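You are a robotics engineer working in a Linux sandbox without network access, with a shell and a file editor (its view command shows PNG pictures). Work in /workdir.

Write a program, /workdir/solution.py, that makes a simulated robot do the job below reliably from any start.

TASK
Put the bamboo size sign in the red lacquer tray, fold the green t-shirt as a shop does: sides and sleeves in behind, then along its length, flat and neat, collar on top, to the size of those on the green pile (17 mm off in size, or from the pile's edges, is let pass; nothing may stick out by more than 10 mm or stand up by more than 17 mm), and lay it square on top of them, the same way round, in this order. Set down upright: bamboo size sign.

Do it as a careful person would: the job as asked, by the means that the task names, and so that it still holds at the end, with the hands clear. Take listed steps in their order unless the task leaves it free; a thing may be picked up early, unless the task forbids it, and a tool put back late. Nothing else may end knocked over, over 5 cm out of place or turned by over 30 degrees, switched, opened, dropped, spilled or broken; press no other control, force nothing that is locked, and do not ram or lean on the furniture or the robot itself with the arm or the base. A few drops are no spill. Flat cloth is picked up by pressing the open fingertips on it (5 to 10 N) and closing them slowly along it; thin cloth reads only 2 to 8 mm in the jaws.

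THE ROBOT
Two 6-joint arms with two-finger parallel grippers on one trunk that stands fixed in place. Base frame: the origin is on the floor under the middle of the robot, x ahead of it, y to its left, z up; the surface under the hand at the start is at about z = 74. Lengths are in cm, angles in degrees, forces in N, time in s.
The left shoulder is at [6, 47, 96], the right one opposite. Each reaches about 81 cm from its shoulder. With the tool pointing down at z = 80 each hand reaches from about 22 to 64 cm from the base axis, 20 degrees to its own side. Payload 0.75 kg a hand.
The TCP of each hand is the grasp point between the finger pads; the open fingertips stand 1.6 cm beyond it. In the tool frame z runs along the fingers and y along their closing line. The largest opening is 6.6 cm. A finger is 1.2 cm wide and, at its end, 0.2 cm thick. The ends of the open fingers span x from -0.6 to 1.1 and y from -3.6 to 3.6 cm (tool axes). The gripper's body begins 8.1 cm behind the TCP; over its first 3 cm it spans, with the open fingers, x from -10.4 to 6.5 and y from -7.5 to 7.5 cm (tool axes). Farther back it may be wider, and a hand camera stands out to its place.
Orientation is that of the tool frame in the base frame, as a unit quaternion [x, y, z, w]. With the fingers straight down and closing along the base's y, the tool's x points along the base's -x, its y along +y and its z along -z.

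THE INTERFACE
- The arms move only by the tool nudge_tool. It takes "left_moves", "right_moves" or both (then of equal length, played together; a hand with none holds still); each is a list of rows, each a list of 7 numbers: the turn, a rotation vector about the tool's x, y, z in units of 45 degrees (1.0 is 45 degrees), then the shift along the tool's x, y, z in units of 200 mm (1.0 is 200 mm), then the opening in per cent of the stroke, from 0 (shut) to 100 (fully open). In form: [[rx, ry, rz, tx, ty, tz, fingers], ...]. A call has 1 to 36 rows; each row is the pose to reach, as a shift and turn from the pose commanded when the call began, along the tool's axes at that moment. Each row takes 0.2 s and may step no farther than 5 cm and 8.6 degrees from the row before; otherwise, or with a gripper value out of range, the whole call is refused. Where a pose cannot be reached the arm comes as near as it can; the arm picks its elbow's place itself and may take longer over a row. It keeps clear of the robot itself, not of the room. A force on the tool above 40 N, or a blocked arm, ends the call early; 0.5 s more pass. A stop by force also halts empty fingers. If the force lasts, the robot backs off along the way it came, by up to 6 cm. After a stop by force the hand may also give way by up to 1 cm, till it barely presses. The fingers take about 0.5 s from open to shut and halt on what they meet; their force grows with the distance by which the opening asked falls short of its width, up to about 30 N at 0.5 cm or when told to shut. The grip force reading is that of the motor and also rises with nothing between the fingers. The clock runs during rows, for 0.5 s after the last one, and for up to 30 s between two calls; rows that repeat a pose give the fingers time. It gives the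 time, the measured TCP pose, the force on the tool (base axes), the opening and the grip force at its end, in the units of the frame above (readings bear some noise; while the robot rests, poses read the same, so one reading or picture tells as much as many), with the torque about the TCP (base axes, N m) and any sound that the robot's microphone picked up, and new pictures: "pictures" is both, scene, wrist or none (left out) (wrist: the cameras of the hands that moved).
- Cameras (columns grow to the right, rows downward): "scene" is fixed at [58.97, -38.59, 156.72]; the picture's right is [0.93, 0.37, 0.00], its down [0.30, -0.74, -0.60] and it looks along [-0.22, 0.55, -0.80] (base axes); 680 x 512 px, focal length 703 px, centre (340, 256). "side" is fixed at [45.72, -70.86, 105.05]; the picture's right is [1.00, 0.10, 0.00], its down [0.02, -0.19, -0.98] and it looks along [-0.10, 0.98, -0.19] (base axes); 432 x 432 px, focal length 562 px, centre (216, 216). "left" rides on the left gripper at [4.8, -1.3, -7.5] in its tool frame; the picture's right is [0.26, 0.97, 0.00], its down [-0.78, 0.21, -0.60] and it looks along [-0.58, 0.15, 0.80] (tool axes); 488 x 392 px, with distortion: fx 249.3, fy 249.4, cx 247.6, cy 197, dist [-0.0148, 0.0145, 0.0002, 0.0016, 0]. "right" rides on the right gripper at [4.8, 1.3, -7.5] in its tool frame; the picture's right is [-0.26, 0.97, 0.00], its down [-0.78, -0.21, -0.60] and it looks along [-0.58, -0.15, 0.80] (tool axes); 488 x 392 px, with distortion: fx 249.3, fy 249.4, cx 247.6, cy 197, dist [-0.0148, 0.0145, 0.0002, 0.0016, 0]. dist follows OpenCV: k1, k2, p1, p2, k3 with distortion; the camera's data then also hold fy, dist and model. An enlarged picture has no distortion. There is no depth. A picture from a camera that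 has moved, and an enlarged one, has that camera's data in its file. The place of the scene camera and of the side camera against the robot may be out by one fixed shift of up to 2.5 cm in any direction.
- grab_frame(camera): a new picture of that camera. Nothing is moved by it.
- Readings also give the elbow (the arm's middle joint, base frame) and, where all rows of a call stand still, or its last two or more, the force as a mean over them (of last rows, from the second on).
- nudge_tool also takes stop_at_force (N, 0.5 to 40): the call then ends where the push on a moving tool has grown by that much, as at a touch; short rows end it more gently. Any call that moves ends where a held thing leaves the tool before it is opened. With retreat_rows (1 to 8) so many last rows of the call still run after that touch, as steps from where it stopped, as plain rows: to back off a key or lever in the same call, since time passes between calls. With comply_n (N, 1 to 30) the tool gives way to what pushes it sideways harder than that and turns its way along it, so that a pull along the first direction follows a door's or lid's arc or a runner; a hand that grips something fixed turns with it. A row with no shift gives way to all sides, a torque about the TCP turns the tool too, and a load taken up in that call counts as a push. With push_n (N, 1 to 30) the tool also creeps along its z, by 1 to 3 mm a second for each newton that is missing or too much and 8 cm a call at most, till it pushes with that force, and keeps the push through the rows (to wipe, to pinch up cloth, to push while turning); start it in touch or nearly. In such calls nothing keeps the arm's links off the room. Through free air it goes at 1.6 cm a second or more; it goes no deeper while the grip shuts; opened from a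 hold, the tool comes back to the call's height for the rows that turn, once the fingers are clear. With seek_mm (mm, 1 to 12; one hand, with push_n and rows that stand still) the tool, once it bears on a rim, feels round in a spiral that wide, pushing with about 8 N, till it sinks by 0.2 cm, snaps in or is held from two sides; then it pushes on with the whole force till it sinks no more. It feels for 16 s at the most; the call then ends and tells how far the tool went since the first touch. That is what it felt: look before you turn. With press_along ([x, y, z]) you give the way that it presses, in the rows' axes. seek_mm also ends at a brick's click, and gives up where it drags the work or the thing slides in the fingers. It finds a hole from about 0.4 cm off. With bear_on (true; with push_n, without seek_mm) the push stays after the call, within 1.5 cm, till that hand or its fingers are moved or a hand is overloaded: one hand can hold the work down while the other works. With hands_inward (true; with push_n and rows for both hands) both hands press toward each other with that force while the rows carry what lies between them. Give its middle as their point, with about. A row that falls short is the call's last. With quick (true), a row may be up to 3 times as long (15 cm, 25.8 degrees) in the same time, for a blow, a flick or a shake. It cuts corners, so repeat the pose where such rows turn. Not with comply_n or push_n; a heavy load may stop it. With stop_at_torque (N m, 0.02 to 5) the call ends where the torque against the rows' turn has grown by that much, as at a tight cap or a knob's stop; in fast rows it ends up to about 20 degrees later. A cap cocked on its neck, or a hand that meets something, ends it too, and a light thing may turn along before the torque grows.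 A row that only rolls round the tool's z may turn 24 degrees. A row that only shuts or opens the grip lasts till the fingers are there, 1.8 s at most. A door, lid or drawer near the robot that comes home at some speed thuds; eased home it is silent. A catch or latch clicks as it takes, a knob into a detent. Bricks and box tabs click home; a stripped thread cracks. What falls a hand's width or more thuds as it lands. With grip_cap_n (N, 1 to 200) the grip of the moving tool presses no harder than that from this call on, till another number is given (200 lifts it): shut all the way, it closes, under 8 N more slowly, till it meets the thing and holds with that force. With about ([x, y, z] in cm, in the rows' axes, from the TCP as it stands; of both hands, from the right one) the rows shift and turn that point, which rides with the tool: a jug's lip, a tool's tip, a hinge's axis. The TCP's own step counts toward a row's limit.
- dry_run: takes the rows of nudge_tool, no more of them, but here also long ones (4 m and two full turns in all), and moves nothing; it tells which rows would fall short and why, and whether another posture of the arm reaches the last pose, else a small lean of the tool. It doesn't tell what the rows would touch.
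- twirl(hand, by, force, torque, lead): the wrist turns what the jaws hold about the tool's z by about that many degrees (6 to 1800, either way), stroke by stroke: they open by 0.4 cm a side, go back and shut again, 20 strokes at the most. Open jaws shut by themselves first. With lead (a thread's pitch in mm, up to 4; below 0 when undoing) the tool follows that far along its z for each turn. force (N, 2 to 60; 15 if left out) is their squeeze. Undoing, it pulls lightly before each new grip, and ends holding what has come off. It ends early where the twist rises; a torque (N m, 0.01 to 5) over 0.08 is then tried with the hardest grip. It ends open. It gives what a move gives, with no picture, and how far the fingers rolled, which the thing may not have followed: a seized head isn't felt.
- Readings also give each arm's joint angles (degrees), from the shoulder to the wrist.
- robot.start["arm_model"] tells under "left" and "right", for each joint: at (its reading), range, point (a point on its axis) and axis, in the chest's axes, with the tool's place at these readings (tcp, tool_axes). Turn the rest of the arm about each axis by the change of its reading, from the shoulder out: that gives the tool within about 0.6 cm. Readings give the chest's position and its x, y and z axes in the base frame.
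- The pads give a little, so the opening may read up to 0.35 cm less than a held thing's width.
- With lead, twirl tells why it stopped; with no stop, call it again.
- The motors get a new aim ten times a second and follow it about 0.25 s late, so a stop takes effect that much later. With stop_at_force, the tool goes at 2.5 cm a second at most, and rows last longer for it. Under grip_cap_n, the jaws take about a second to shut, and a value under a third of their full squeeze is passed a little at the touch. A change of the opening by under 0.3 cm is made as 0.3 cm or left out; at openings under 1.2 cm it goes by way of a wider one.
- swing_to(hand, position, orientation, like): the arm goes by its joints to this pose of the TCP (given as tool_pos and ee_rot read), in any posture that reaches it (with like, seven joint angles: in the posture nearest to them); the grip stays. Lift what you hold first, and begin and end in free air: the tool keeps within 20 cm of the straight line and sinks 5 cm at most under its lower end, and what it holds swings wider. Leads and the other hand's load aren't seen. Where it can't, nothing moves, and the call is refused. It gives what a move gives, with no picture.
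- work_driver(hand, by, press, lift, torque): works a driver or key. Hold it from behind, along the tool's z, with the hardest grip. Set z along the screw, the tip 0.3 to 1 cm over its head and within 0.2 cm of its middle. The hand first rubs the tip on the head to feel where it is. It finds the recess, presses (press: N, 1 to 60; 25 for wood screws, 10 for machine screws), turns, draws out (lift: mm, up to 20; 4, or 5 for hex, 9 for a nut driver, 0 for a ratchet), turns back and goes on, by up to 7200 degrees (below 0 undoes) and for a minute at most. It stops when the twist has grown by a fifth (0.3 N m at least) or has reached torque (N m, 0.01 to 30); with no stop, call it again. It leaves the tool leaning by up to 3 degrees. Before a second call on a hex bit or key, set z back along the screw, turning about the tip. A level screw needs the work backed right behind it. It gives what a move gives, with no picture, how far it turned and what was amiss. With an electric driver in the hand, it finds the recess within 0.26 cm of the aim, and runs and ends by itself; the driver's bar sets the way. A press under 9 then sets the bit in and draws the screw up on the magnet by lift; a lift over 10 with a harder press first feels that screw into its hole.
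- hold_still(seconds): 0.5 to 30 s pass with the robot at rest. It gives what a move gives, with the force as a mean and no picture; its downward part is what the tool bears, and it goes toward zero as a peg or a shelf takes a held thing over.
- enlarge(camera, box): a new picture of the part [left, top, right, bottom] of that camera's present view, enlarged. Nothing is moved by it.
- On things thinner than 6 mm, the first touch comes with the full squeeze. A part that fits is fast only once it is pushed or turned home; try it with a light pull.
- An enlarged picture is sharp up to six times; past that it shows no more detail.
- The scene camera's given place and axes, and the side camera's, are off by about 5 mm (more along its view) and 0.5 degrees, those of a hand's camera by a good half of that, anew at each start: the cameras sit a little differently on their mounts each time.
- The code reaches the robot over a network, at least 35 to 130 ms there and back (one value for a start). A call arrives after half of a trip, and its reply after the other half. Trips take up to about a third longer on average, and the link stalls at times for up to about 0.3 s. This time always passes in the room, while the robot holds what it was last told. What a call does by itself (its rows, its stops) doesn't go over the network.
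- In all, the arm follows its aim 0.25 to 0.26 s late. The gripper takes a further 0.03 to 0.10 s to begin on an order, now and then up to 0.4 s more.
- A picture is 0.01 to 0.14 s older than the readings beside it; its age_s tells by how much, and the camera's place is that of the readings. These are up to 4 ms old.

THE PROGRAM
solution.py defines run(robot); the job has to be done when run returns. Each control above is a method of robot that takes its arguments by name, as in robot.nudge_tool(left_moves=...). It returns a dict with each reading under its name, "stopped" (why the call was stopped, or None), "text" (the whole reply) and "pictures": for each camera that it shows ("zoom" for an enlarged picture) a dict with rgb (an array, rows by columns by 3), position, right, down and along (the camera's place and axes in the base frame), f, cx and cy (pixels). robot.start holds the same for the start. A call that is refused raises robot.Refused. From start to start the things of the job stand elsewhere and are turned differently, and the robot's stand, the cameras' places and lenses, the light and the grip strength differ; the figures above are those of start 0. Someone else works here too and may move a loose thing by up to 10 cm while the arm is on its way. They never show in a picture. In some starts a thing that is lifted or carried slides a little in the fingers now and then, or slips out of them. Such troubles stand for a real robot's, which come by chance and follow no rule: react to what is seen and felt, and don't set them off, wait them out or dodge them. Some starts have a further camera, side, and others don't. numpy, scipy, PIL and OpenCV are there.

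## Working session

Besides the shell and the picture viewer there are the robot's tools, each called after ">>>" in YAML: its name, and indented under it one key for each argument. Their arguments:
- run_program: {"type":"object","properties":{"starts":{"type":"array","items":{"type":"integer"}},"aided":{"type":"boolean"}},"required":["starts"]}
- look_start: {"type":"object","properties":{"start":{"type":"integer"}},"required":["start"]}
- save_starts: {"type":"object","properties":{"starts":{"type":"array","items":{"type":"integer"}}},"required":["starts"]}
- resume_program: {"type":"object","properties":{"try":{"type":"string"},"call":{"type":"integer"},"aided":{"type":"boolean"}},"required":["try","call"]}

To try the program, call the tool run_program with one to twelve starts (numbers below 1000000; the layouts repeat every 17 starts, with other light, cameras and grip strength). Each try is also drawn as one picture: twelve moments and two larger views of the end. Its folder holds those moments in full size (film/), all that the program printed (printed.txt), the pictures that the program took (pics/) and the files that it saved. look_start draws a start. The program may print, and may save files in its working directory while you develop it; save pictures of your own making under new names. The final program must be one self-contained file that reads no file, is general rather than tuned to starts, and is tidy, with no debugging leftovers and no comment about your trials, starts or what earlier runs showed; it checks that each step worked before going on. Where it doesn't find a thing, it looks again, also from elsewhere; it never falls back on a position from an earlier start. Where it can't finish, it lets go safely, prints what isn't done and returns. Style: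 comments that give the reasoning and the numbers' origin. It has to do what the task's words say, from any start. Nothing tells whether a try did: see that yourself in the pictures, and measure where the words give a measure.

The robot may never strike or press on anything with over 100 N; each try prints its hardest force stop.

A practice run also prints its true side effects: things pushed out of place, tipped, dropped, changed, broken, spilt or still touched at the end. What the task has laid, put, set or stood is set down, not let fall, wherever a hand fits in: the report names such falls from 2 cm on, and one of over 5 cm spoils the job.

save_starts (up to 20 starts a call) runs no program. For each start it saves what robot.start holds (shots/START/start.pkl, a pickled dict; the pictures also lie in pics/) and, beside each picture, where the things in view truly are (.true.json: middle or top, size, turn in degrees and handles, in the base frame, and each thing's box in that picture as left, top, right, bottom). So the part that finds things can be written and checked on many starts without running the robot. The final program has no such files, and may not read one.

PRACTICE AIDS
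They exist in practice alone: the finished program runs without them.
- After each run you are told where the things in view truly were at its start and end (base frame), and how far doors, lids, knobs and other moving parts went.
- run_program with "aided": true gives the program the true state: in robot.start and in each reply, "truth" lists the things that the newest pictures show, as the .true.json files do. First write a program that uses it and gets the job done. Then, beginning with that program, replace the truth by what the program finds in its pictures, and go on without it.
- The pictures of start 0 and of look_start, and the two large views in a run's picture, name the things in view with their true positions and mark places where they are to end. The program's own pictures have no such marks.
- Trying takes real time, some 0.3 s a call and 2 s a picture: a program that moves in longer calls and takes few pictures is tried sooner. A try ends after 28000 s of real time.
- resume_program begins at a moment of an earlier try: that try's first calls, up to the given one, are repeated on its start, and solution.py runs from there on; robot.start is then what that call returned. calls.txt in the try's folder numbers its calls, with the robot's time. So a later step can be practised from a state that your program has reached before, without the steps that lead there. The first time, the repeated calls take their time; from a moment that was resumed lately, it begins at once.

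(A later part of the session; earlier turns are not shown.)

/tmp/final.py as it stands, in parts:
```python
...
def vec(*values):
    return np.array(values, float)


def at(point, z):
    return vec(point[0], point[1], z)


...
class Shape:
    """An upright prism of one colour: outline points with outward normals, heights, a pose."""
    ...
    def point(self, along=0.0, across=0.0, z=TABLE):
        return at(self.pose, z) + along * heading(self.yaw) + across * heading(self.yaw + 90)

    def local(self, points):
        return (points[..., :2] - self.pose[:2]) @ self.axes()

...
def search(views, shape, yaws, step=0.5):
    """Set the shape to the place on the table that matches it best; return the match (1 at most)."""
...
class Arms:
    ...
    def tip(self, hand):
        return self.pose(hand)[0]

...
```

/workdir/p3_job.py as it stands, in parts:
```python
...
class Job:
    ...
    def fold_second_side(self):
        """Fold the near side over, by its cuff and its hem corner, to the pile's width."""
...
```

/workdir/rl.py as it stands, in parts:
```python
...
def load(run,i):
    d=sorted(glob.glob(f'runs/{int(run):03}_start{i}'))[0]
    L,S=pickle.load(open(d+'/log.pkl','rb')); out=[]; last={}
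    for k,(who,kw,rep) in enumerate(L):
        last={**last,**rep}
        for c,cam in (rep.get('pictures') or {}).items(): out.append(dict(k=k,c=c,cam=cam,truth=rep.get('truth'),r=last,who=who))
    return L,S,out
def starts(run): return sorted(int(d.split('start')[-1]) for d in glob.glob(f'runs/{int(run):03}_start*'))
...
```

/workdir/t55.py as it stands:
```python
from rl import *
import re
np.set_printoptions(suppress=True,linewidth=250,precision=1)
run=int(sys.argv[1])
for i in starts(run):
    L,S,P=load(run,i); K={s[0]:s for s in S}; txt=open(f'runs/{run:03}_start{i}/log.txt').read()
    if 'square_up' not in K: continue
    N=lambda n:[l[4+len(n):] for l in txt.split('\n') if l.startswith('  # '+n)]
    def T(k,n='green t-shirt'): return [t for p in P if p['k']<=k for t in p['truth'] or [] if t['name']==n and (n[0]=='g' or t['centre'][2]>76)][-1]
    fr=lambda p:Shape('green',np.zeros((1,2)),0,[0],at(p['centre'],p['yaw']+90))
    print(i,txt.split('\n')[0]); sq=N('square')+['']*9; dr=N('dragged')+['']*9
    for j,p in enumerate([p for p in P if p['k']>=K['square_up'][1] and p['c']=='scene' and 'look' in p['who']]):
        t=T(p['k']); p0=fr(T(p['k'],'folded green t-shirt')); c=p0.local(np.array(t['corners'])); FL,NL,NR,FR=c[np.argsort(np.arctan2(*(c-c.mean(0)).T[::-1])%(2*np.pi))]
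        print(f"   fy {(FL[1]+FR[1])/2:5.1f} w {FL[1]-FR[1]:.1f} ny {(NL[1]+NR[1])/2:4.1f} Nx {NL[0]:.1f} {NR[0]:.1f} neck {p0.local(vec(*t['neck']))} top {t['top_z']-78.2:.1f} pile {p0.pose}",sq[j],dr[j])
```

```bash
cd /workdir && sed -i "s/p\['k'\]>=K\['square_up'\]\[1\] and/p['k']>=K['square_up'][1]-1 and/" t55.py && python3 t55.py 23 | grep -A5 -E '^(724|816|818|821|823|830|832|720)' | grep -v '^--' | cut -c1-170 | awk '/^(722|819|827)/{s=1;next} /^[0-9]/{s=0} !s' | sed 's/pile \[[^]]*\]//' ; sed -n '/== square_up/,/== check_pile/p' runs/023_start717/log.txt | cut -c1-200 | head -20;  sed -n '/== fold_first/,/== turn_strip/p' runs/023_start717/log.txt | grep -E 'shut|pinch.shift|#|carry' | cut -c1-200; grep -h -E '^  # (strip|far|packet)' runs/023_start717/log.txt
```

```text
720 {'m': 'drag', 'along': 5, 'lead': 4, 'yaw': -90, 'open': 0, 'force': 3, 'sign': 1}
   fy   1.3 w 21.3 ny -0.1 Nx -10.4 -10.4 neck [10.1  1.5] top 3.1   [11.97, -8.89] [2.3, -2.07]  [-2.07] [0.36, -1.44] [1.32, 0.41]
   fy   1.4 w 19.4 ny -0.1 Nx -9.9 -10.5 neck [10.3  0.5] top 3.2   [11.18, -9.52] [1.05, -0.95]  [-0.95] [0.12, -0.68] [1.03, 0.43]
   fy   1.2 w 19.4 ny -0.1 Nx -9.9 -10.6 neck [10.3  0.2] top 3.2   [10.91, -9.64] [0.71, 2.0] 
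   fy   1.4 w 19.3 ny  0.1 Nx -9.9 -10.6 neck [10.4  0.5] top 3.2   
724 {'m': 'drag', 'along': 5, 'lead': 4, 'yaw': -90, 'open': 0, 'force': 3, 'sign': -1}
   fy  -0.3 w 18.1 ny -0.2 Nx -10.5 -11.5 neck [ 9.7 -1.2] top 3.5   [9.78, -10.09] [-0.67, -2.0]  [-2.0] [0.16, -1.61] [0.82, 0.68]
   fy  -1.8 w 18.6 ny -0.3 Nx -9.4 -11.8 neck [10.  -3.1] top 3.6   [9.76, -11.25] [-1.7, 1.53]  [1.53] [-0.26, 0.57] [1.12, 0.59]
   fy  -1.5 w 18.4 ny -0.3 Nx -9.7 -11.7 neck [10.1 -2.2] top 3.5   [9.79, -10.67] [-1.18, 1.06]  [1.06] [-0.05, 0.4] [0.93, 0.58]
   fy  -0.9 w 18.3 ny -0.6 Nx -9.8 -11.1 neck [10.2 -1.6] top 3.4   [9.77, -10.11] [0.0, 0.0] 
   fy  -0.9 w 18.4 ny -0.6 Nx -9.9 -11.1 neck [10.2 -1.6] top 3.4   
816 {'m': 'push', 'sign': 1}
   fy  -1.3 w 15.3 ny -0.1 Nx -11.0 -13.0 neck [ 9.2 -3.2] top 3.6   [10.06, -10.62] [-0.89, 0.81] 
   fy  -1.0 w 15.2 ny  0.1 Nx -11.1 -13.0 neck [ 9.2 -3. ] top 3.7   [10.71, -9.13] [0.98, -0.88] 
   fy  -1.1 w 15.3 ny  0.1 Nx -11.1 -13.0 neck [ 9.2 -3. ] top 3.7   [10.73, -9.14] [0.99, -0.89] 
   fy  -1.1 w 15.3 ny  0.1 Nx -11.1 -13.0 neck [ 9.2 -3. ] top 3.7   [10.77, -9.12] [0.0, 0.0] 
   fy  -1.0 w 15.2 ny -0.1 Nx -11.2 -13.0 neck [ 9.2 -3. ] top 3.7   
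818 {'m': 'drag', 'along': 5, 'lead': 4, 'yaw': -90, 'open': 0, 'force': 1, 'sign': -1}
   fy   0.7 w 19.1 ny -0.4 Nx -11.5 -11.4 neck [10.5 -0.9] top 3.2   [11.63, -9.72] [1.27, -1.14]  [-1.14] [-0.04, -0.87] [2.01, 1.21]
   fy   0.7 w 19.1 ny -0.4 Nx -11.5 -11.4 neck [10.5 -0.9] top 3.2   [11.53, -9.78] [1.13, -1.02]  [-1.02] [-0.21, -0.93] [1.9, 1.13]
   fy   0.7 w 19.2 ny -0.4 Nx -11.4 -11.4 neck [10.5 -1.1] top 3.2   [11.53, -9.89] [1.03, -0.93]  [-0.93] [-0.16, -0.68] [2.0, 1.23]
   fy   0.6 w 19.3 ny -0.4 Nx -11.4 -11.4 neck [10.5 -1.1] top 3.2   [11.51, -9.86] [0.0, 0.0] 
   fy   1.4 w 19.2 ny  0.6 Nx -11.4 -11.5 neck [10.6 -0.4] top 3.1   
821 {'m': 'drag', 'along': 4.5, 'lead': 4, 'yaw': -90, 'open': 4, 'force': 3, 'sign': -1}
   fy   0.5 w 19.2 ny -0.5 Nx -11.9 -11.7 neck [9.  0.1] top 3.3   [10.27, -9.65] [0.14, -2.0]  [-2.0] [-0.0, -1.69] [0.99, 0.91]
   fy  -1.0 w 19.0 ny -0.8 Nx -11.5 -12.1 neck [ 9.2 -1.4] top 3.3   [9.95, -10.84] [-1.18, 1.06]  [1.06] [-0.07, 0.89] [1.42, 0.71]
   fy   0.1 w 19.0 ny -0.7 Nx -11.9 -12.0 neck [ 9.1 -0.2] top 3.4   [10.0, -10.19] [-0.57, -2.0] 
   fy   0.3 w 19.0 ny -0.8 Nx -12.1 -11.9 neck [ 9.1 -0.1] top 3.4   
823 {'m': 'drag', 'along': 4.5, 'lead': 4, 'yaw': -90, 'open': 4, 'force': 3, 'sign': 1}
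   fy   0.8 w 19.9 ny  1.0 Nx -10.4 -10.9 neck [10.3 -0.2] top 3.0   [10.81, -9.7] [0.57, 2.0]  [2.0] [0.03, 1.38] [1.35, 0.79]
   fy   2.0 w 20.1 ny  1.5 Nx -10.5 -10.3 neck [10.4  1.5] top 3.3   [12.51, -8.78] [2.86, -2.58]  [-2.58] [0.18, -1.98] [0.98, 1.04]
   fy   1.0 w 19.8 ny  1.2 Nx -10.0 -10.5 neck [10.5 -0.2] top 3.1   [10.99, -9.6] [0.81, -0.73]  [-0.73] [0.06, -0.28] [1.14, 0.99]
   fy   0.9 w 19.9 ny  1.2 Nx -10.0 -10.5 neck [10.6 -0.1] top 3.1   [11.0, -9.6] [0.0, 0.0] 
   fy   1.0 w 19.8 ny  1.3 Nx -10.0 -10.5 neck [10.6 -0.2] top 3.1   
830 {'m': 'drag', 'along': 4.5, 'lead': 1.5, 'yaw': 0, 'open': 6.6, 'force': 3, 'sign': -1}
   fy   0.0 w 18.8 ny -0.1 Nx -11.2 -12.1 neck [9.1 0.4] top 2.9   [10.35, -9.62] [0.24, -2.0]  [-2.0] [0.23, -1.36] [1.12, 0.74]
   fy  -0.3 w 18.6 ny -0.2 Nx -10.8 -12.1 neck [ 9.2 -0.8] top 3.2   [10.26, -10.23] [-0.37, -2.0] 
   fy  -0.1 w 18.5 ny  0.1 Nx -10.8 -12.2 neck [ 9.3 -0.7] top 3.2   
832 {'m': 'drag', 'along': 4.5, 'lead': 1.5, 'yaw': 0, 'open': 6.6, 'force': 1, 'sign': 1}
   fy  -0.4 w 19.6 ny -0.2 Nx -10.8 -11.4 neck [ 9.7 -1.4] top 3.5   [9.88, -9.94] [-0.45, 2.0]  [2.0] [-0.42, 1.9] [1.88, 0.83]
   fy   1.1 w 18.9 ny -0.1 Nx -11.0 -11.1 neck [9.5 0.2] top 3.7   [11.01, -8.86] [1.48, -1.34]  [-1.34] [-0.37, -1.44] [2.35, 1.47]
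   fy   0.9 w 19.1 ny -0.1 Nx -11.0 -11.2 neck [9.5 0.1] top 3.6   [10.93, -9.04] [1.25, -1.12]  [-1.12] [-0.03, -1.0] [1.83, 1.26]
   fy   0.7 w 19.1 ny -0.2 Nx -11.0 -11.3 neck [9.6 0. ] top 3.5   [10.87, -9.15] [0.0, 0.0] 
   fy   0.8 w 19.1 ny -0.2 Nx -11.1 -11.2 neck [9.7 0.1] top 3.5   
== square_up (after call 171) cpu=4.5
  # square [10.88, -11.49] [-0.94, 0.84]
[172] _square._drag.travel t=194.8 | l [38.5, 23.9, 90.7] F=[-1, 0, 1] w=0.0 g=21
[173] attempt._square._drag t=195.9 | l [38.9, 23.9, 83.3] F=[0, -2, 2] w=0.0 g=22
[174] _square._drag.shift t=198.1 | l [38.2, 24.5, 79.6] F=[0, -1, 2] w=0.0 g=21
[176] _square._drag.shift t=200.1 | l [38.4, 25.4, 78.9] F=[1, -4, 5] w=0.0 g=21
  # dragged [0.84] [0.08, 0.88] [1.36, 0.66]
[179] _square._drag.shift t=201.8 | l [38.3, 25.8, 84.3] F=[0, 1, -3] w=0.0 g=22
[180] _drag.look.travel t=203.6 | l [31.4, 38.7, 115.1] F=[-2, 0, -5] w=6.57 g=0 | r [40.3, -37.4, 114.3] F=[3, 1, 0] w=6.6 g=0
  # square [11.01, -11.45] [-0.79, 2.0]
[184] _square._drag.travel t=205.3 | l [39.1, 24.7, 90.4] F=[-1, 2, 0] w=0.0 g=22
[185] attempt._square._drag t=206.4 | l [39.3, 24.6, 83.2] F=[2, -1, 2] w=0.0 g=22
[186] _square._drag.shift t=208.7 | l [38.3, 24.8, 79.4] F=[2, 0, 2] w=0.0 g=22
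[188] _square._drag.shift t=210.8 | l [38.3, 25.8, 78.8] F=[4, -8, 6] w=0.0 g=20
  # dragged [2.0] [-0.09, 1.09] [1.19, 0.58]
[191] _square._drag.shift t=212.5 | l [38.3, 26.7, 84.5] F=[-2, 0, -2] w=0.0 g=21
[192] _drag.look.travel t=214.2 | l [31.4, 38.4, 115.1] F=[-2, 0, -5] w=0.0 g=0 | r [40.3, -37.4, 114.4] F=[2, 1, 0] w=6.6 g=0
  # square [17.22, 5.38] [19.38, -17.44]
[196] _square._drag.travel t=215.8 | l [40.4, 36.5, 90.8] F=[2, -1, 2] w=0.0 g=0
[197] attempt._square._drag t=217.5 | l [40.4, 36.5, 82.9] F=[2, 0, 2] w=0.3 g=28
  # part [41.24, -32.56, 82.99] 1.0
  # part [43.37, -31.33, 85.14] 1.0
  # hand error left [0.28, -0.45, 0.15, 0.73, -1.17, -5.02] [0.08] 272.0
  # hand error right [-0.12, -0.8, -0.11, -0.05, 1.61, -1.7] [0.0] 275.0
[39] fold_first_side.pinch.shut t=44.1 | l [35.9, 7.7, 74.4] F=[-2, 4, 9] w=0.3 g=28 | r [35.0, -26.1, 74.2] F=[-3, -3, 10] w=0.22 g=26
[40] fold_first_side.pinch.shut t=44.9 | l [35.9, 7.7, 74.4] F=[-2, 3, 9] w=0.3 g=28 | r [35.0, -26.1, 74.2] F=[-3, -3, 12] w=0.22 g=27
[41] fold_first_side.pinch.shift t=46.0 | l [35.4, 8.3, 75.2] F=[5, -7, -4] w=0.3 g=28 | r [34.4, -26.5, 75.7] F=[2, 1, -4] w=0.22 g=26
[42] fold_first_side.pinch.shift t=46.8 | r [34.8, -26.2, 74.3] F=[1, 0, 2] w=0.22 g=26
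[44] fold_first_side.pinch.shift t=48.7 | r [34.3, -26.4, 76.9] F=[2, 0, -4] w=4.02 g=0
[46] fold_first_side.pinch.shut t=54.6 | r [35.7, -24.6, 74.2] F=[-3, -4, 11] w=0.34 g=22
[47] fold_first_side.pinch.shut t=55.4 | r [35.7, -24.6, 74.2] F=[-4, -3, 11] w=0.34 g=21
[48] fold_first_side.pinch.shift t=56.6 | r [35.3, -24.9, 75.5] F=[4, 4, -4] w=0.33 g=21
[49] fold_first_side.carry.reach t=59.8 | l [24.2, 10.4, 111.5] F=[0, -3, -3] w=0.29 g=28 | r [23.4, -24.7, 112.3] F=[1, 3, -5] w=0.33 g=21
[50] fold_first_side.carry.reach t=65.0 | l [61.2, 10.4, 75.8] F=[-2, 0, 2] w=0.29 g=28 | r [60.2, -23.9, 75.5] F=[-9, -3, 3] w=0.33 g=21
  # part [58.92, -30.83, 94.68] 1.0
  # part [60.31, -27.45, 99.56] 0.87
  # far [4.8, 9.23]
  # hand error left [0.58, -0.61, 0.04, 1.18, -1.24, -5.49] [0.11] 349.0
  # hand error right [0.42, -0.73, -0.33, 0.12, 2.35, -1.5] [0.03] 243.0
[63] fold_second_side.clamp.shut t=82.7 | l [32.2, 0.5, 74.3] F=[-7, 7, 11] w=0.21 g=28 | r [45.5, -26.5, 74.3] F=[-6, -3, 8] w=0.2 g=28
[64] fold_second_side.clamp.shut t=83.5 | l [32.3, 0.5, 74.3] F=[-6, 6, 10] w=0.21 g=28 | r [45.5, -26.5, 74.3] F=[-6, -3, 8] w=0.2 g=28
[67] fold_second_side.carry.reach t=86.6 | l [54.2, 3.3, 81.4] F=[2, -2, 2] w=0.2 g=28 | r [50.7, -25.9, 76.4] F=[-12, -4, 1] w=0.2 g=28
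  # lag [-0.84, -0.47, -0.08] [0.25, -0.45, 0.19]
[68] fold_second_side.carry.reach t=88.0 | l [56.7, 2.9, 76.4] F=[2, -2, 2] w=0.2 g=28 | r [51.9, -26.3, 75.4] F=[7, 3, -1] w=0.2 g=28
  # ends [-0.14, -0.28, -0.01] [0.13, 0.01, -0.3]
  # find t-shirt with its sides folded in 0.85 [56.91, -29.82, 95.0]
  # strip [56.12, -28.83, 93.1] [17.88, 17.86]
  # far [4.8, 9.23]
  # strip [56.12, -28.83, 93.1] [17.88, 17.86]
  # strip [56.12, -28.83, 93.1] [17.88, 17.86]
  # strip [55.65, -3.64, 176.32] [18.34, 16.6]
  # strip [55.65, -3.64, 176.32] [18.34, 16.6]
  # packet [48.9, -2.79, 172.06] [10.2, 9.66] [9.46, 9.33] [0.4, -0.36] [22.42, 0.89]
  # packet [48.75, -3.49, 171.13] [9.1, 9.89] [9.01, 9.59] [0.15, -0.19] [22.36, 0.53]
```

```bash
cd /workdir && cat > t56.py <<'EOF'
from rl import *
import re
np.set_printoptions(suppress=True,linewidth=250,precision=1)
R=[]
for run in map(int,sys.argv[1].split(',')):
  for i in starts(run):
    L,S,P=load(run,i); K={s[0]:s[1] for s in S}; txt=open(f'runs/{run:03}_start{i}/log.txt').read()
    if 'check_pile' not in K: continue
    N=lambda n:[[np.array(eval(x)) for x in re.findall(r'\[.*?\]',l)] for l in txt.split('\n') if l.startswith('  # '+n)]
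    def T(k,n='green t-shirt'): return [t for p in P if p['k']<=k for t in p['truth'] or [] if t['name']==n and (n[0]=='g' or t['centre'][2]>76)][-1]
    k1=K.get('square_up',K['check_pile'])
    if not R: print(T(k1))
    key=[k for k in T(k1) if 'own' in k][0]
    fr=lambda p:Shape('green',np.zeros((1,2)),0,[0],at(p['centre'],p['yaw']+90)); F=lambda p:Shape('green',np.zeros((1,2)),0,[0],p)
    p0=fr(T(k1,'folded green t-shirt')); ks=[k for k in range(K['lay_on_pile'],k1) if 'carry' in L[k][0]]
    o=lambda k:np.array(T(k)[key])
    st=N('strip'); pk=N('packet')[-1]
    c=p0.local(np.array(T(k1)['corners'])); FL,NL,NR,FR=c[np.argsort(np.arctan2(*(c-c.mean(0)).T[::-1])%(2*np.pi))]
    R.append([i,*N('far')[-1][0],*st[0][1],*st[-1][1],*(pk[1]+pk[2]),*-F(st[0][0]).local(o(K['turn_strip']))[:2,1],*-F(st[-1][0]).local(o(K['fold_in_half']))[:2,1],*-F(pk[0]).local(o(K['lay_on_pile']))[:2,1],*p0.local(o(ks[2]+2))[:2,1],*p0.local(o(k1))[:,1],FL[1]-FR[1],NL[1]-NR[1]])
R=np.array(R); names='start far0 far1 wh ws wh2 ws2 pk0 pk1 sL sR tL tR kL kR hL hR fL fR cuL cuR fw nw'.split(); print(' '+' '.join(n.rjust(5) for n in names)); print(R); print('',R.mean(0)); print('',R.std(0)+np.r_[100,np.zeros(22)])
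EOF
python3 t56.py 22,23
```

```text
{'name': 'green t-shirt', 'centre': [32.7, 22.3, 79.3], 'corners': [[42.8, 32.3, 79.7], [23.3, 30.8, 80.1], [22.6, 13.9, 79.2], [43.3, 13.2, 79.0]], 'top_z': 81.4, 'own_corners': [[42.9, 26.3, 79.1], [42.1, 18.1, 79.3], [35.1, 26.4, 79.0], [39.0, 18.0, 80.1]], 'lies_open': 0.28, 'neck': [44.0, 21.3, 78.4]}
 start  far0  far1    wh    ws   wh2   ws2   pk0   pk1    sL    sR    tL    tR    kL    kR    hL    hR    fL    fR   cuL   cuR    fw    nw
[[714.    7.3   8.9  16.5  18.3  16.4  17.8  18.4  17.8   1.5  -1.5   1.2  -1.8   1.7  -2.3   5.   -3.1   5.1  -3.1   4.9  -3.3  19.1  16.9]
 [715.    6.5   9.2  17.3  17.2  16.9  17.8  18.1  17.1   2.1  -2.4   2.   -1.8   1.   -3.3   4.9  -4.3   5.2  -5.1   5.2  -4.5  18.   17.5]
 [718.    7.2   8.8  16.3  18.4  16.8  18.   18.9  17.4   1.7  -1.7   2.1  -1.    2.   -1.4   4.9  -3.9   5.9  -3.8   5.1  -3.2  18.1  16.9]
 [720.    6.8   9.7  17.   18.9  17.2  18.5  19.   18.5   0.7  -2.7   1.2  -2.2   1.2  -3.    7.4  -3.8   8.7  -4.    4.7  -1.6  19.6  18.3]
 [722.    6.9   9.3  16.2  17.3  16.5  16.7  17.8  17.4   1.5  -2.6   0.6  -3.    1.7  -3.8   3.6  -4.9   3.7  -5.9   5.8  -6.3  17.7  17.3]
 [723.    8.5   8.2  16.5  16.2  16.   16.3  16.9  16.1   2.3   0.6   2.    0.3   1.4  -0.2   3.4  -2.1   3.7  -2.2   6.9  -4.1  15.9  16.3]
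 [726.    8.2   9.1  16.5  17.2  16.4  17.1  17.2  17.4   1.7  -0.7   1.1  -0.9   1.2  -1.8   3.3  -1.5   3.4  -2.2   8.   -4.4  17.   16.3]
 [727.    7.4   8.8  15.9  16.8  15.4  15.9  17.2  16.7   0.9  -1.4   1.7  -0.3   1.4   0.4   2.   -0.6   0.5  -2.8   6.3  -7.8  16.8  15.5]
 [729.    7.7   8.7  16.6  17.7  16.2  18.1  17.9  18.4   2.   -1.    1.6  -0.9   0.8  -1.9   2.7  -3.4   3.8  -3.3   6.1  -4.2  18.9  17.7]
 [730.    7.5   8.1  17.1  17.6  16.7  17.6  18.3  17.9   1.9  -2.1   2.3  -1.6   1.7  -2.2   3.7  -2.6   3.9  -3.1   4.   -3.8  18.6  18.3]
 [717.    4.8   9.2  17.9  17.9  18.3  16.6  18.1  19.5   0.7  -5.2   0.2  -6.2   2.5  -6.7   6.   -7.6   5.2  -9.2  -0.   -5.   21.2  15.9]
 [720.    6.7   9.3  17.3  18.9  17.   19.   18.6  19.2   1.7  -2.5   1.3  -2.6   0.5  -4.5   5.7  -4.5   6.1  -4.6   4.7  -2.4  21.3  18.7]
 [722.    6.6   9.4  15.8  17.4  16.6  16.7  17.9  17.4   0.7  -2.2   0.5  -2.7   1.   -3.8   1.9  -4.6   0.4  -6.7   5.3  -7.4  17.7  16.9]
 [724.    5.5   8.6  15.8  17.5  16.5  16.9  17.2  17.2   0.   -3.8   0.2  -4.4  -0.3  -4.7   3.8  -4.5   2.2  -6.3   5.1  -5.3  18.1  16.8]
 [816.    6.8   8.9  17.   16.8  16.5  16.8  17.7  16.8   0.4  -1.9   0.6  -1.6   1.3  -1.8   3.3  -4.7   2.7  -6.1   5.5  -7.   15.3  16. ]
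 [818.    6.9   8.4  17.2  17.2  15.9  18.6  19.2  18.7   1.1  -2.1   2.8  -1.2   3.   -3.5   5.   -5.1   8.2  -4.7   6.   -3.7  19.1  17.1]
 [819.    7.    8.7  16.9  17.4  17.2  17.7  18.1  17.6   2.2  -1.2   1.6  -1.8   3.2  -3.4   5.6  -4.8   4.   -6.5   4.2  -5.4  20.1  17.5]
 [821.    7.5   8.2  16.6  17.5  16.8  18.1  18.7  17.3   2.7  -0.6   3.9  -0.8   1.6  -3.9   4.2  -3.3   4.2  -3.9   4.6  -4.   19.2  17.2]
 [823.    7.1   9.4  17.1  18.8  17.2  18.6  19.   18.2   2.6  -2.4   2.3  -2.7   2.4  -2.9   4.2  -5.3   5.7  -4.8   5.   -3.3  19.9  17.5]
 [827.    7.4   8.3  16.4  17.3  15.8  17.4  16.8  18.1   1.   -2.1  -0.1  -1.3  -0.9  -2.8   3.6  -2.2   3.8  -3.3   5.9  -4.1  18.4  15.9]
 [830.    7.2   8.3  16.3  18.2  16.4  18.2  17.9  18.    2.   -1.4   1.8  -1.5  -0.2  -2.4   2.2  -2.8   2.1  -3.2   5.2  -5.2  18.8  17. ]
 [832.    7.3   8.7  17.3  17.8  16.5  17.6  18.2  17.2   0.5  -1.3   0.6  -1.    0.   -3.7   2.7  -4.    3.1  -4.2   5.1  -4.3  19.6  16.8]]
 [758.8   7.    8.8  16.7  17.7  16.6  17.6  18.1  17.7   1.4  -1.9   1.4  -1.9   1.3  -2.9   4.1  -3.8   4.2  -4.5   5.2  -4.6  18.6  17. ]
 [149.    0.8   0.4   0.5   0.7   0.6   0.8   0.7   0.8   0.7   1.1   0.9   1.4   1.    1.5   1.4   1.5   2.    1.7   1.4   1.5   1.5   0.8]
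```

```bash
cd /workdir && S=12 python3 ends.py 23 6 lay_on_pile.look:left:-1
```

```text
(no output)
```

View /workdir/v/a.jpg

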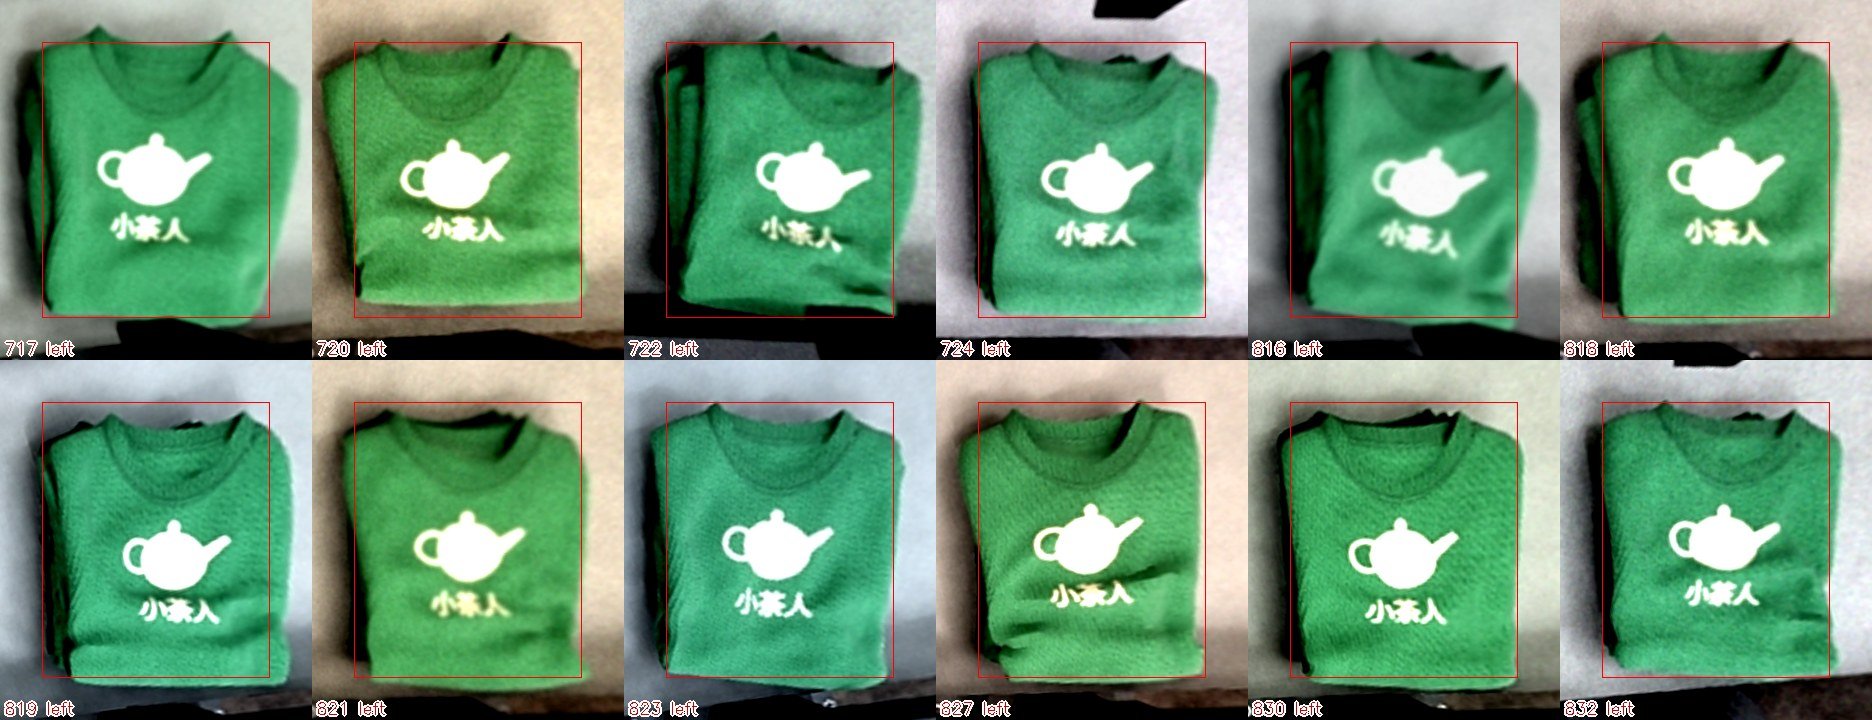

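```bash
cd /workdir && cat > t57.py <<'EOF'
from rl import *
import re,itertools
np.set_printoptions(suppress=True,linewidth=250,precision=1)
R=[]
for run in map(int,sys.argv[1].split(',')):
  for i in starts(run):
    L,S,P=load(run,i); K={s[0]:s[1] for s in S}; txt=open(f'runs/{run:03}_start{i}/log.txt').read()
    if 'check_pile' not in K: continue
    N=lambda n,txt=txt:[[np.array(eval(x)) for x in re.findall(r'\[.*?\]',l)] for l in txt.split('\n') if l.startswith('  # '+n)]
    def T(k,n='green t-shirt'): return [t for p in P if p['k']<=k for t in p['truth'] or [] if t['name']==n and (n[0]=='g' or t['centre'][2]>76)][-1]
    k1=K.get('square_up',K['check_pile']); sec=re.search(r'== fold_second_side(.*?)\n== ',txt,re.S)[1]
    fr=lambda p:Shape('green',np.zeros((1,2)),0,[0],at(p['centre'],p['yaw']+90)); F=lambda p:Shape('green',np.zeros((1,2)),0,[0],p)
    p0=fr(T(k1,'folded green t-shirt')); st=N('strip'); s0=F(st[0][0]); t=T(K['turn_strip']); tb=T(K['fold_second_side'])
    c=p0.local(np.array(T(k1)['corners'])); FL,NL,NR,FR=c[np.argsort(np.arctan2(*(c-c.mean(0)).T[::-1])%(2*np.pi))]
    sl,bd=[F(p[0]) for p in N('part',sec)]; he=N('hand error',sec)[0][0]; far=N('far')[-1][0]
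    nk=s0.local(vec(*t['neck'])); cu=s0.local(np.array(t['own_corners']))-[nk[0],0]; mv=nk-s0.local(vec(*tb['neck']))
    kg=[k for k in range(K['fold_second_side'],K['turn_strip']) if 'clamp.shut' in L[k][0]][-1]; g=sl.local(tip(L[kg][2],'left')+at(he,0))
    kg=[k for k in range(K['fold_second_side'],K['turn_strip']) if 'carry' in L[k][0]][-1]; e=bd.local(tip(L[kg][2],'left')+at(he,0))
    R.append([i,*far,st[0][1][1],st[-1][1][1],FL[1]-FR[1],nk[1],*cu[2],*cu[3],*mv,*g,e[0],e[1]+far[1],*(bd.local(sl.point(32.3,25.15))-(32.3,25.15)),sl.yaw-bd.yaw,he[0],he[1],he[5]])
R=np.array(R); names='start far0 far1 ws ws2 fw nky c1a c1b c2a c2b mva mvb ga gb ea eb sa sb syaw hx hy hyaw'.split(); print(' '+' '.join(n.rjust(5) for n in names)); print(R[np.argsort(R[:,3]+R[:,4])]); print('',R.std(0)+np.r_[100,np.zeros(len(names)-1)])
def reg(Y,x):
    X=np.c_[R[:,[names.index(k) for k in x]],np.ones(len(R))]; c=np.linalg.lstsq(X,Y,rcond=None)[0]; return (Y-X@c).std().round(2).item(),x,c.round(2).tolist()
for Y,ks in (((R[:,3]+R[:,4])/2,names[1:3]+names[6:]),(R[:,5],names[1:5]+names[6:])):
    print(Y.std())
    for n in (1,2,3): print(*sorted(reg(Y,x) for x in itertools.combinations(ks,n))[:3],sep='\n')
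EOF
python3 t57.py 21,22,23
```

```text
 start  far0  far1    ws   ws2    fw   nky   c1a   c1b   c2a   c2b   mva   mvb    ga    gb    ea    eb    sa    sb  syaw    hx    hy  hyaw
[[723.    8.5   8.2  16.2  16.3  15.9   1.1  -9.4  -6.2  -9.5   4.4  -0.2  -2.6  33.1  22.9  33.1   4.   -0.3  -0.1   0.4   0.1  -0.    1.7]
 [727.    7.4   8.8  16.8  15.9  16.8   1.6  -8.8  -6.6  -7.5   7.8  -0.6   0.6  33.   23.1  32.5   4.9  -0.1  -0.3   0.   -0.3  -1.    2.2]
 [816.    6.8   8.9  16.8  16.8  15.3   1.3 -11.1  -5.9  -7.2   7.3  -0.2   0.3  33.1  23.   32.2   5.4   0.4  -0.7  -4.    0.3  -0.3   2.3]
 [620.    7.3   9.3  17.   16.7  17.9   1.2  -9.6  -7.6  -7.1   7.   -0.3  -1.1  32.7  23.3  32.5   5.3  -0.1  -0.1  -0.1  -0.5  -0.6   2.9]
 [622.    8.8   8.8  17.   16.9  17.7   0.7  -9.   -6.1  -8.3   5.9  -0.1   0.1  32.9  23.1  33.3   4.6   0.1  -0.3  -0.6  -0.1   0.1  -0.6]
 [722.    6.9   9.3  17.3  16.7  17.7   2.1  -9.6  -6.7  -6.6   7.1  -0.3  -1.9  32.6  23.5  31.9   5.7  -0.3  -0.4   0.3  -0.2  -0.4   1.9]
 [722.    6.6   9.4  17.4  16.7  17.7   2.4  -9.8  -6.5  -6.9   7.1  -0.4  -3.   32.5  23.4  31.8   5.6  -0.6  -0.4   2.2  -0.4  -0.4   1.7]
 [726.    8.2   9.1  17.2  17.1  17.    1.1  -9.7  -7.2  -7.7   5.8  -0.3   0.5  33.   23.3  32.5   4.8  -0.6  -0.4   1.7  -0.5  -0.2   3.4]
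 [724.    5.5   8.6  17.5  16.9  18.1   0.6 -10.4  -5.7  -6.8   6.7  -0.7  -2.1  32.9  23.2  31.    5.6  -0.1  -0.3  -0.9   0.   -0.1  -0.5]
 [717.    4.8   9.2  17.9  16.6  21.2   0.3  -9.2  -3.4  -6.4   6.1  -0.1   0.   32.7  23.5  29.9   7.2  -1.1  -0.9  -4.9   0.6  -0.6  -5.5]
 [628.    7.5   8.2  17.3  17.2  17.8  -0.2  -9.7  -6.2  -7.2   6.5  -0.2   0.3  33.   23.   32.3   4.3  -0.1  -0.3   0.4   0.4  -0.1  -4.4]
 [827.    7.4   8.3  17.3  17.4  18.4   0.7  -8.9  -6.   -8.    6.4   0.    0.   32.8  23.   32.4   4.6  -0.3  -0.1   0.5  -0.   -0.6  -0. ]
 [626.    7.3   8.4  17.5  17.3  17.7   0.7 -10.1  -5.3  -8.7   5.   -0.7  -2.5  33.   22.9  32.5   4.7  -0.2  -0.1   0.3   0.4  -0.1  -1.2]
 [715.    6.5   9.2  17.2  17.8  18.    0.8 -10.5  -5.6  -8.6   6.3   0.    0.   33.   23.2  31.8   6.    0.2  -0.7  -0.9   0.3  -0.6   1.3]
 [819.    7.    8.7  17.4  17.7  20.1   0.6 -10.1  -6.2  -8.4   5.2  -0.1  -1.8  33.   22.8  31.6   5.4  -0.6  -0.4  -1.1  -0.3  -1.   -5.2]
 [612.    7.2   8.5  17.6  17.6  18.2   0.   -9.9  -6.2  -7.3   6.5  -0.2   0.4  32.9  23.2  32.3   4.8  -0.2  -0.2   0.9   0.   -0.2   2.5]
 [625.    6.8   9.3  17.9  17.3  18.9   0.5  -9.3  -5.9  -7.2   5.8  -0.3   0.2  32.7  23.3  31.8   5.7   0.1  -0.4  -1.   -0.4  -0.6   2.7]
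 [730.    7.5   8.1  17.6  17.6  18.6   0.1  -9.2  -5.3  -8.2   5.   -0.2   0.2  33.1  22.9  32.4   4.2  -0.   -0.1  -1.4   0.6  -0.4  -4.5]
 [617.    7.6   8.   17.4  17.9  18.2  -0.4  -9.4  -5.   -7.1   7.3  -1.   -4.2  33.   23.   32.2   4.6  -0.6  -0.2   2.    0.6   0.1  -0.4]
 [832.    7.3   8.7  17.8  17.6  19.6   0.8  -9.8  -5.   -7.4   7.1  -0.5  -2.8  33.1  23.1  32.4   5.    0.1  -0.4  -1.8   0.7  -0.2  -4.4]
 [821.    7.5   8.2  17.5  18.1  19.2  -0.3  -9.9  -5.3  -8.    5.9  -0.8  -4.6  33.   23.2  32.7   4.7  -0.1  -0.2  -0.8   0.6   0.2  -0. ]
 [624.    6.7   9.3  18.1  17.6  18.8   0.7  -9.4  -5.7  -7.8   5.6  -0.3   0.6  32.9  23.2  31.8   6.   -0.   -0.6  -0.5  -0.    0.    3.4]
 [818.    6.9   8.4  17.2  18.6  19.1   0.8 -10.6  -6.2  -7.8   6.4  -0.5  -2.9  33.   23.1  31.6   4.6  -0.4  -0.2   1.1   0.8   0.8   4.1]
 [729.    7.7   8.7  17.7  18.1  18.9  -0.3 -10.1  -6.   -8.1   6.7  -0.2   0.2  32.9  23.2  32.3   4.7  -0.2  -0.3  -0.6   0.8   0.1  -0.3]
 [714.    7.3   8.9  18.3  17.8  19.1   0.6  -9.5  -4.9  -7.3   6.6  -0.2   0.6  33.   22.9  32.3   5.2   0.   -0.4  -0.3   0.2  -0.1   1.4]
 [614.    7.5   9.   17.9  18.2  17.4   1.2 -10.5  -5.8  -7.8   6.5  -0.2   0.3  33.   23.1  31.8   5.1  -0.4  -0.3   0.2   0.6   1.1   4.7]
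 [627.    7.3   8.5  17.9  18.4  19.1   0.2 -10.1  -5.1  -7.7   6.1   0.    0.   32.9  23.1  31.8   4.9  -0.4  -0.3   0.7   0.6  -0.5  -0.3]
 [718.    7.2   8.8  18.4  18.   18.1   0.9  -9.6  -5.   -7.5   6.3  -0.3   0.3  33.1  22.8  32.3   5.    0.1  -0.4  -2.2   0.9   0.3   0.7]
 [830.    7.2   8.3  18.2  18.2  18.8   0.4  -8.2  -4.6  -8.    6.6  -1.   -3.4  32.9  23.   32.    4.6  -0.8  -0.3   4.    0.4  -0.1  -1.4]
 [616.    7.2   8.7  18.6  18.5  18.9   0.4  -9.4  -4.8  -7.7   6.4  -0.3   0.5  33.   23.2  32.4   5.1   0.1  -0.1  -3.    0.7   0.7   0.4]
 [619.    7.2   9.2  18.9  18.2  18.8  -0.6  -8.9  -4.6  -7.7   5.6  -0.3   0.8  32.9  23.1  31.5   5.1  -0.4  -0.4   1.1   0.3  -0.8  -2.6]
 [720.    6.8   9.7  18.9  18.5  19.6   1.   -9.   -4.2  -7.8   6.8  -0.1   0.4  32.9  23.3  31.6   6.1  -0.3  -0.5  -0.2   0.7   0.1   2.2]
 [823.    7.1   9.4  18.8  18.6  19.9  -0.3  -8.1  -4.6  -7.3   5.4  -0.4  -1.7  32.8  23.1  31.6   5.2  -0.5  -0.2  -0.    0.3  -1.   -2.9]
 [720.    6.7   9.3  18.9  19.   21.3   0.9  -9.1  -3.2  -7.4   6.8  -0.9  -3.7  32.9  23.3  31.6   5.9  -0.3  -0.4  -0.6   0.8   0.1   2.2]]
 [176.9   0.7   0.4   0.7   0.7   1.2   0.7   0.6   0.9   0.6   0.7   0.3   1.6   0.1   0.2   0.6   0.6   0.3   0.2   1.7   0.4   0.5   2.7]
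0.642695650336874
(0.46, ('c1b',), [0.47, 20.26])
(0.51, ('hx',), [0.94, 17.39])
(0.58, ('nky',), [-0.43, 17.91])
(0.43, ('c1b', 'syaw'), [0.52, 0.1, 20.56])
(0.44, ('c1b', 'hy'), [0.46, 0.28, 20.23])
(0.44, ('c1b', 'hyaw'), [0.53, 0.05, 20.55])
(0.38, ('far1', 'c1b', 'sb'), [0.6, 0.55, 1.72, 15.95])
(0.38, ('far1', 'nky', 'hx'), [0.79, -0.39, 0.88, 10.73])
(0.39, ('far1', 'c1b', 'eb'), [0.87, 0.58, -0.6, 16.24])
1.2314606020136538
(0.92, ('c1b',), [0.87, 23.26])
(0.92, ('ws',), [1.27, -3.93])
(1.0, ('ws2',), [0.98, 1.16])
(0.82, ('ws2', 'ea'), [0.85, -0.98, 35.12])
(0.83, ('c1b', 'ga'), [0.94, -2.79, 115.55])
(0.83, ('ws', 'ea'), [0.99, -0.71, 23.57])
(0.65, ('ws2', 'eb', 'hyaw'), [1.0, 0.91, -0.19, -3.72])
(0.67, ('ws2', 'gb', 'hyaw'), [1.12, 3.4, -0.24, -79.65])
(0.71, ('ws2', 'ga', 'hyaw'), [1.14, -3.62, -0.21, 117.77])
```

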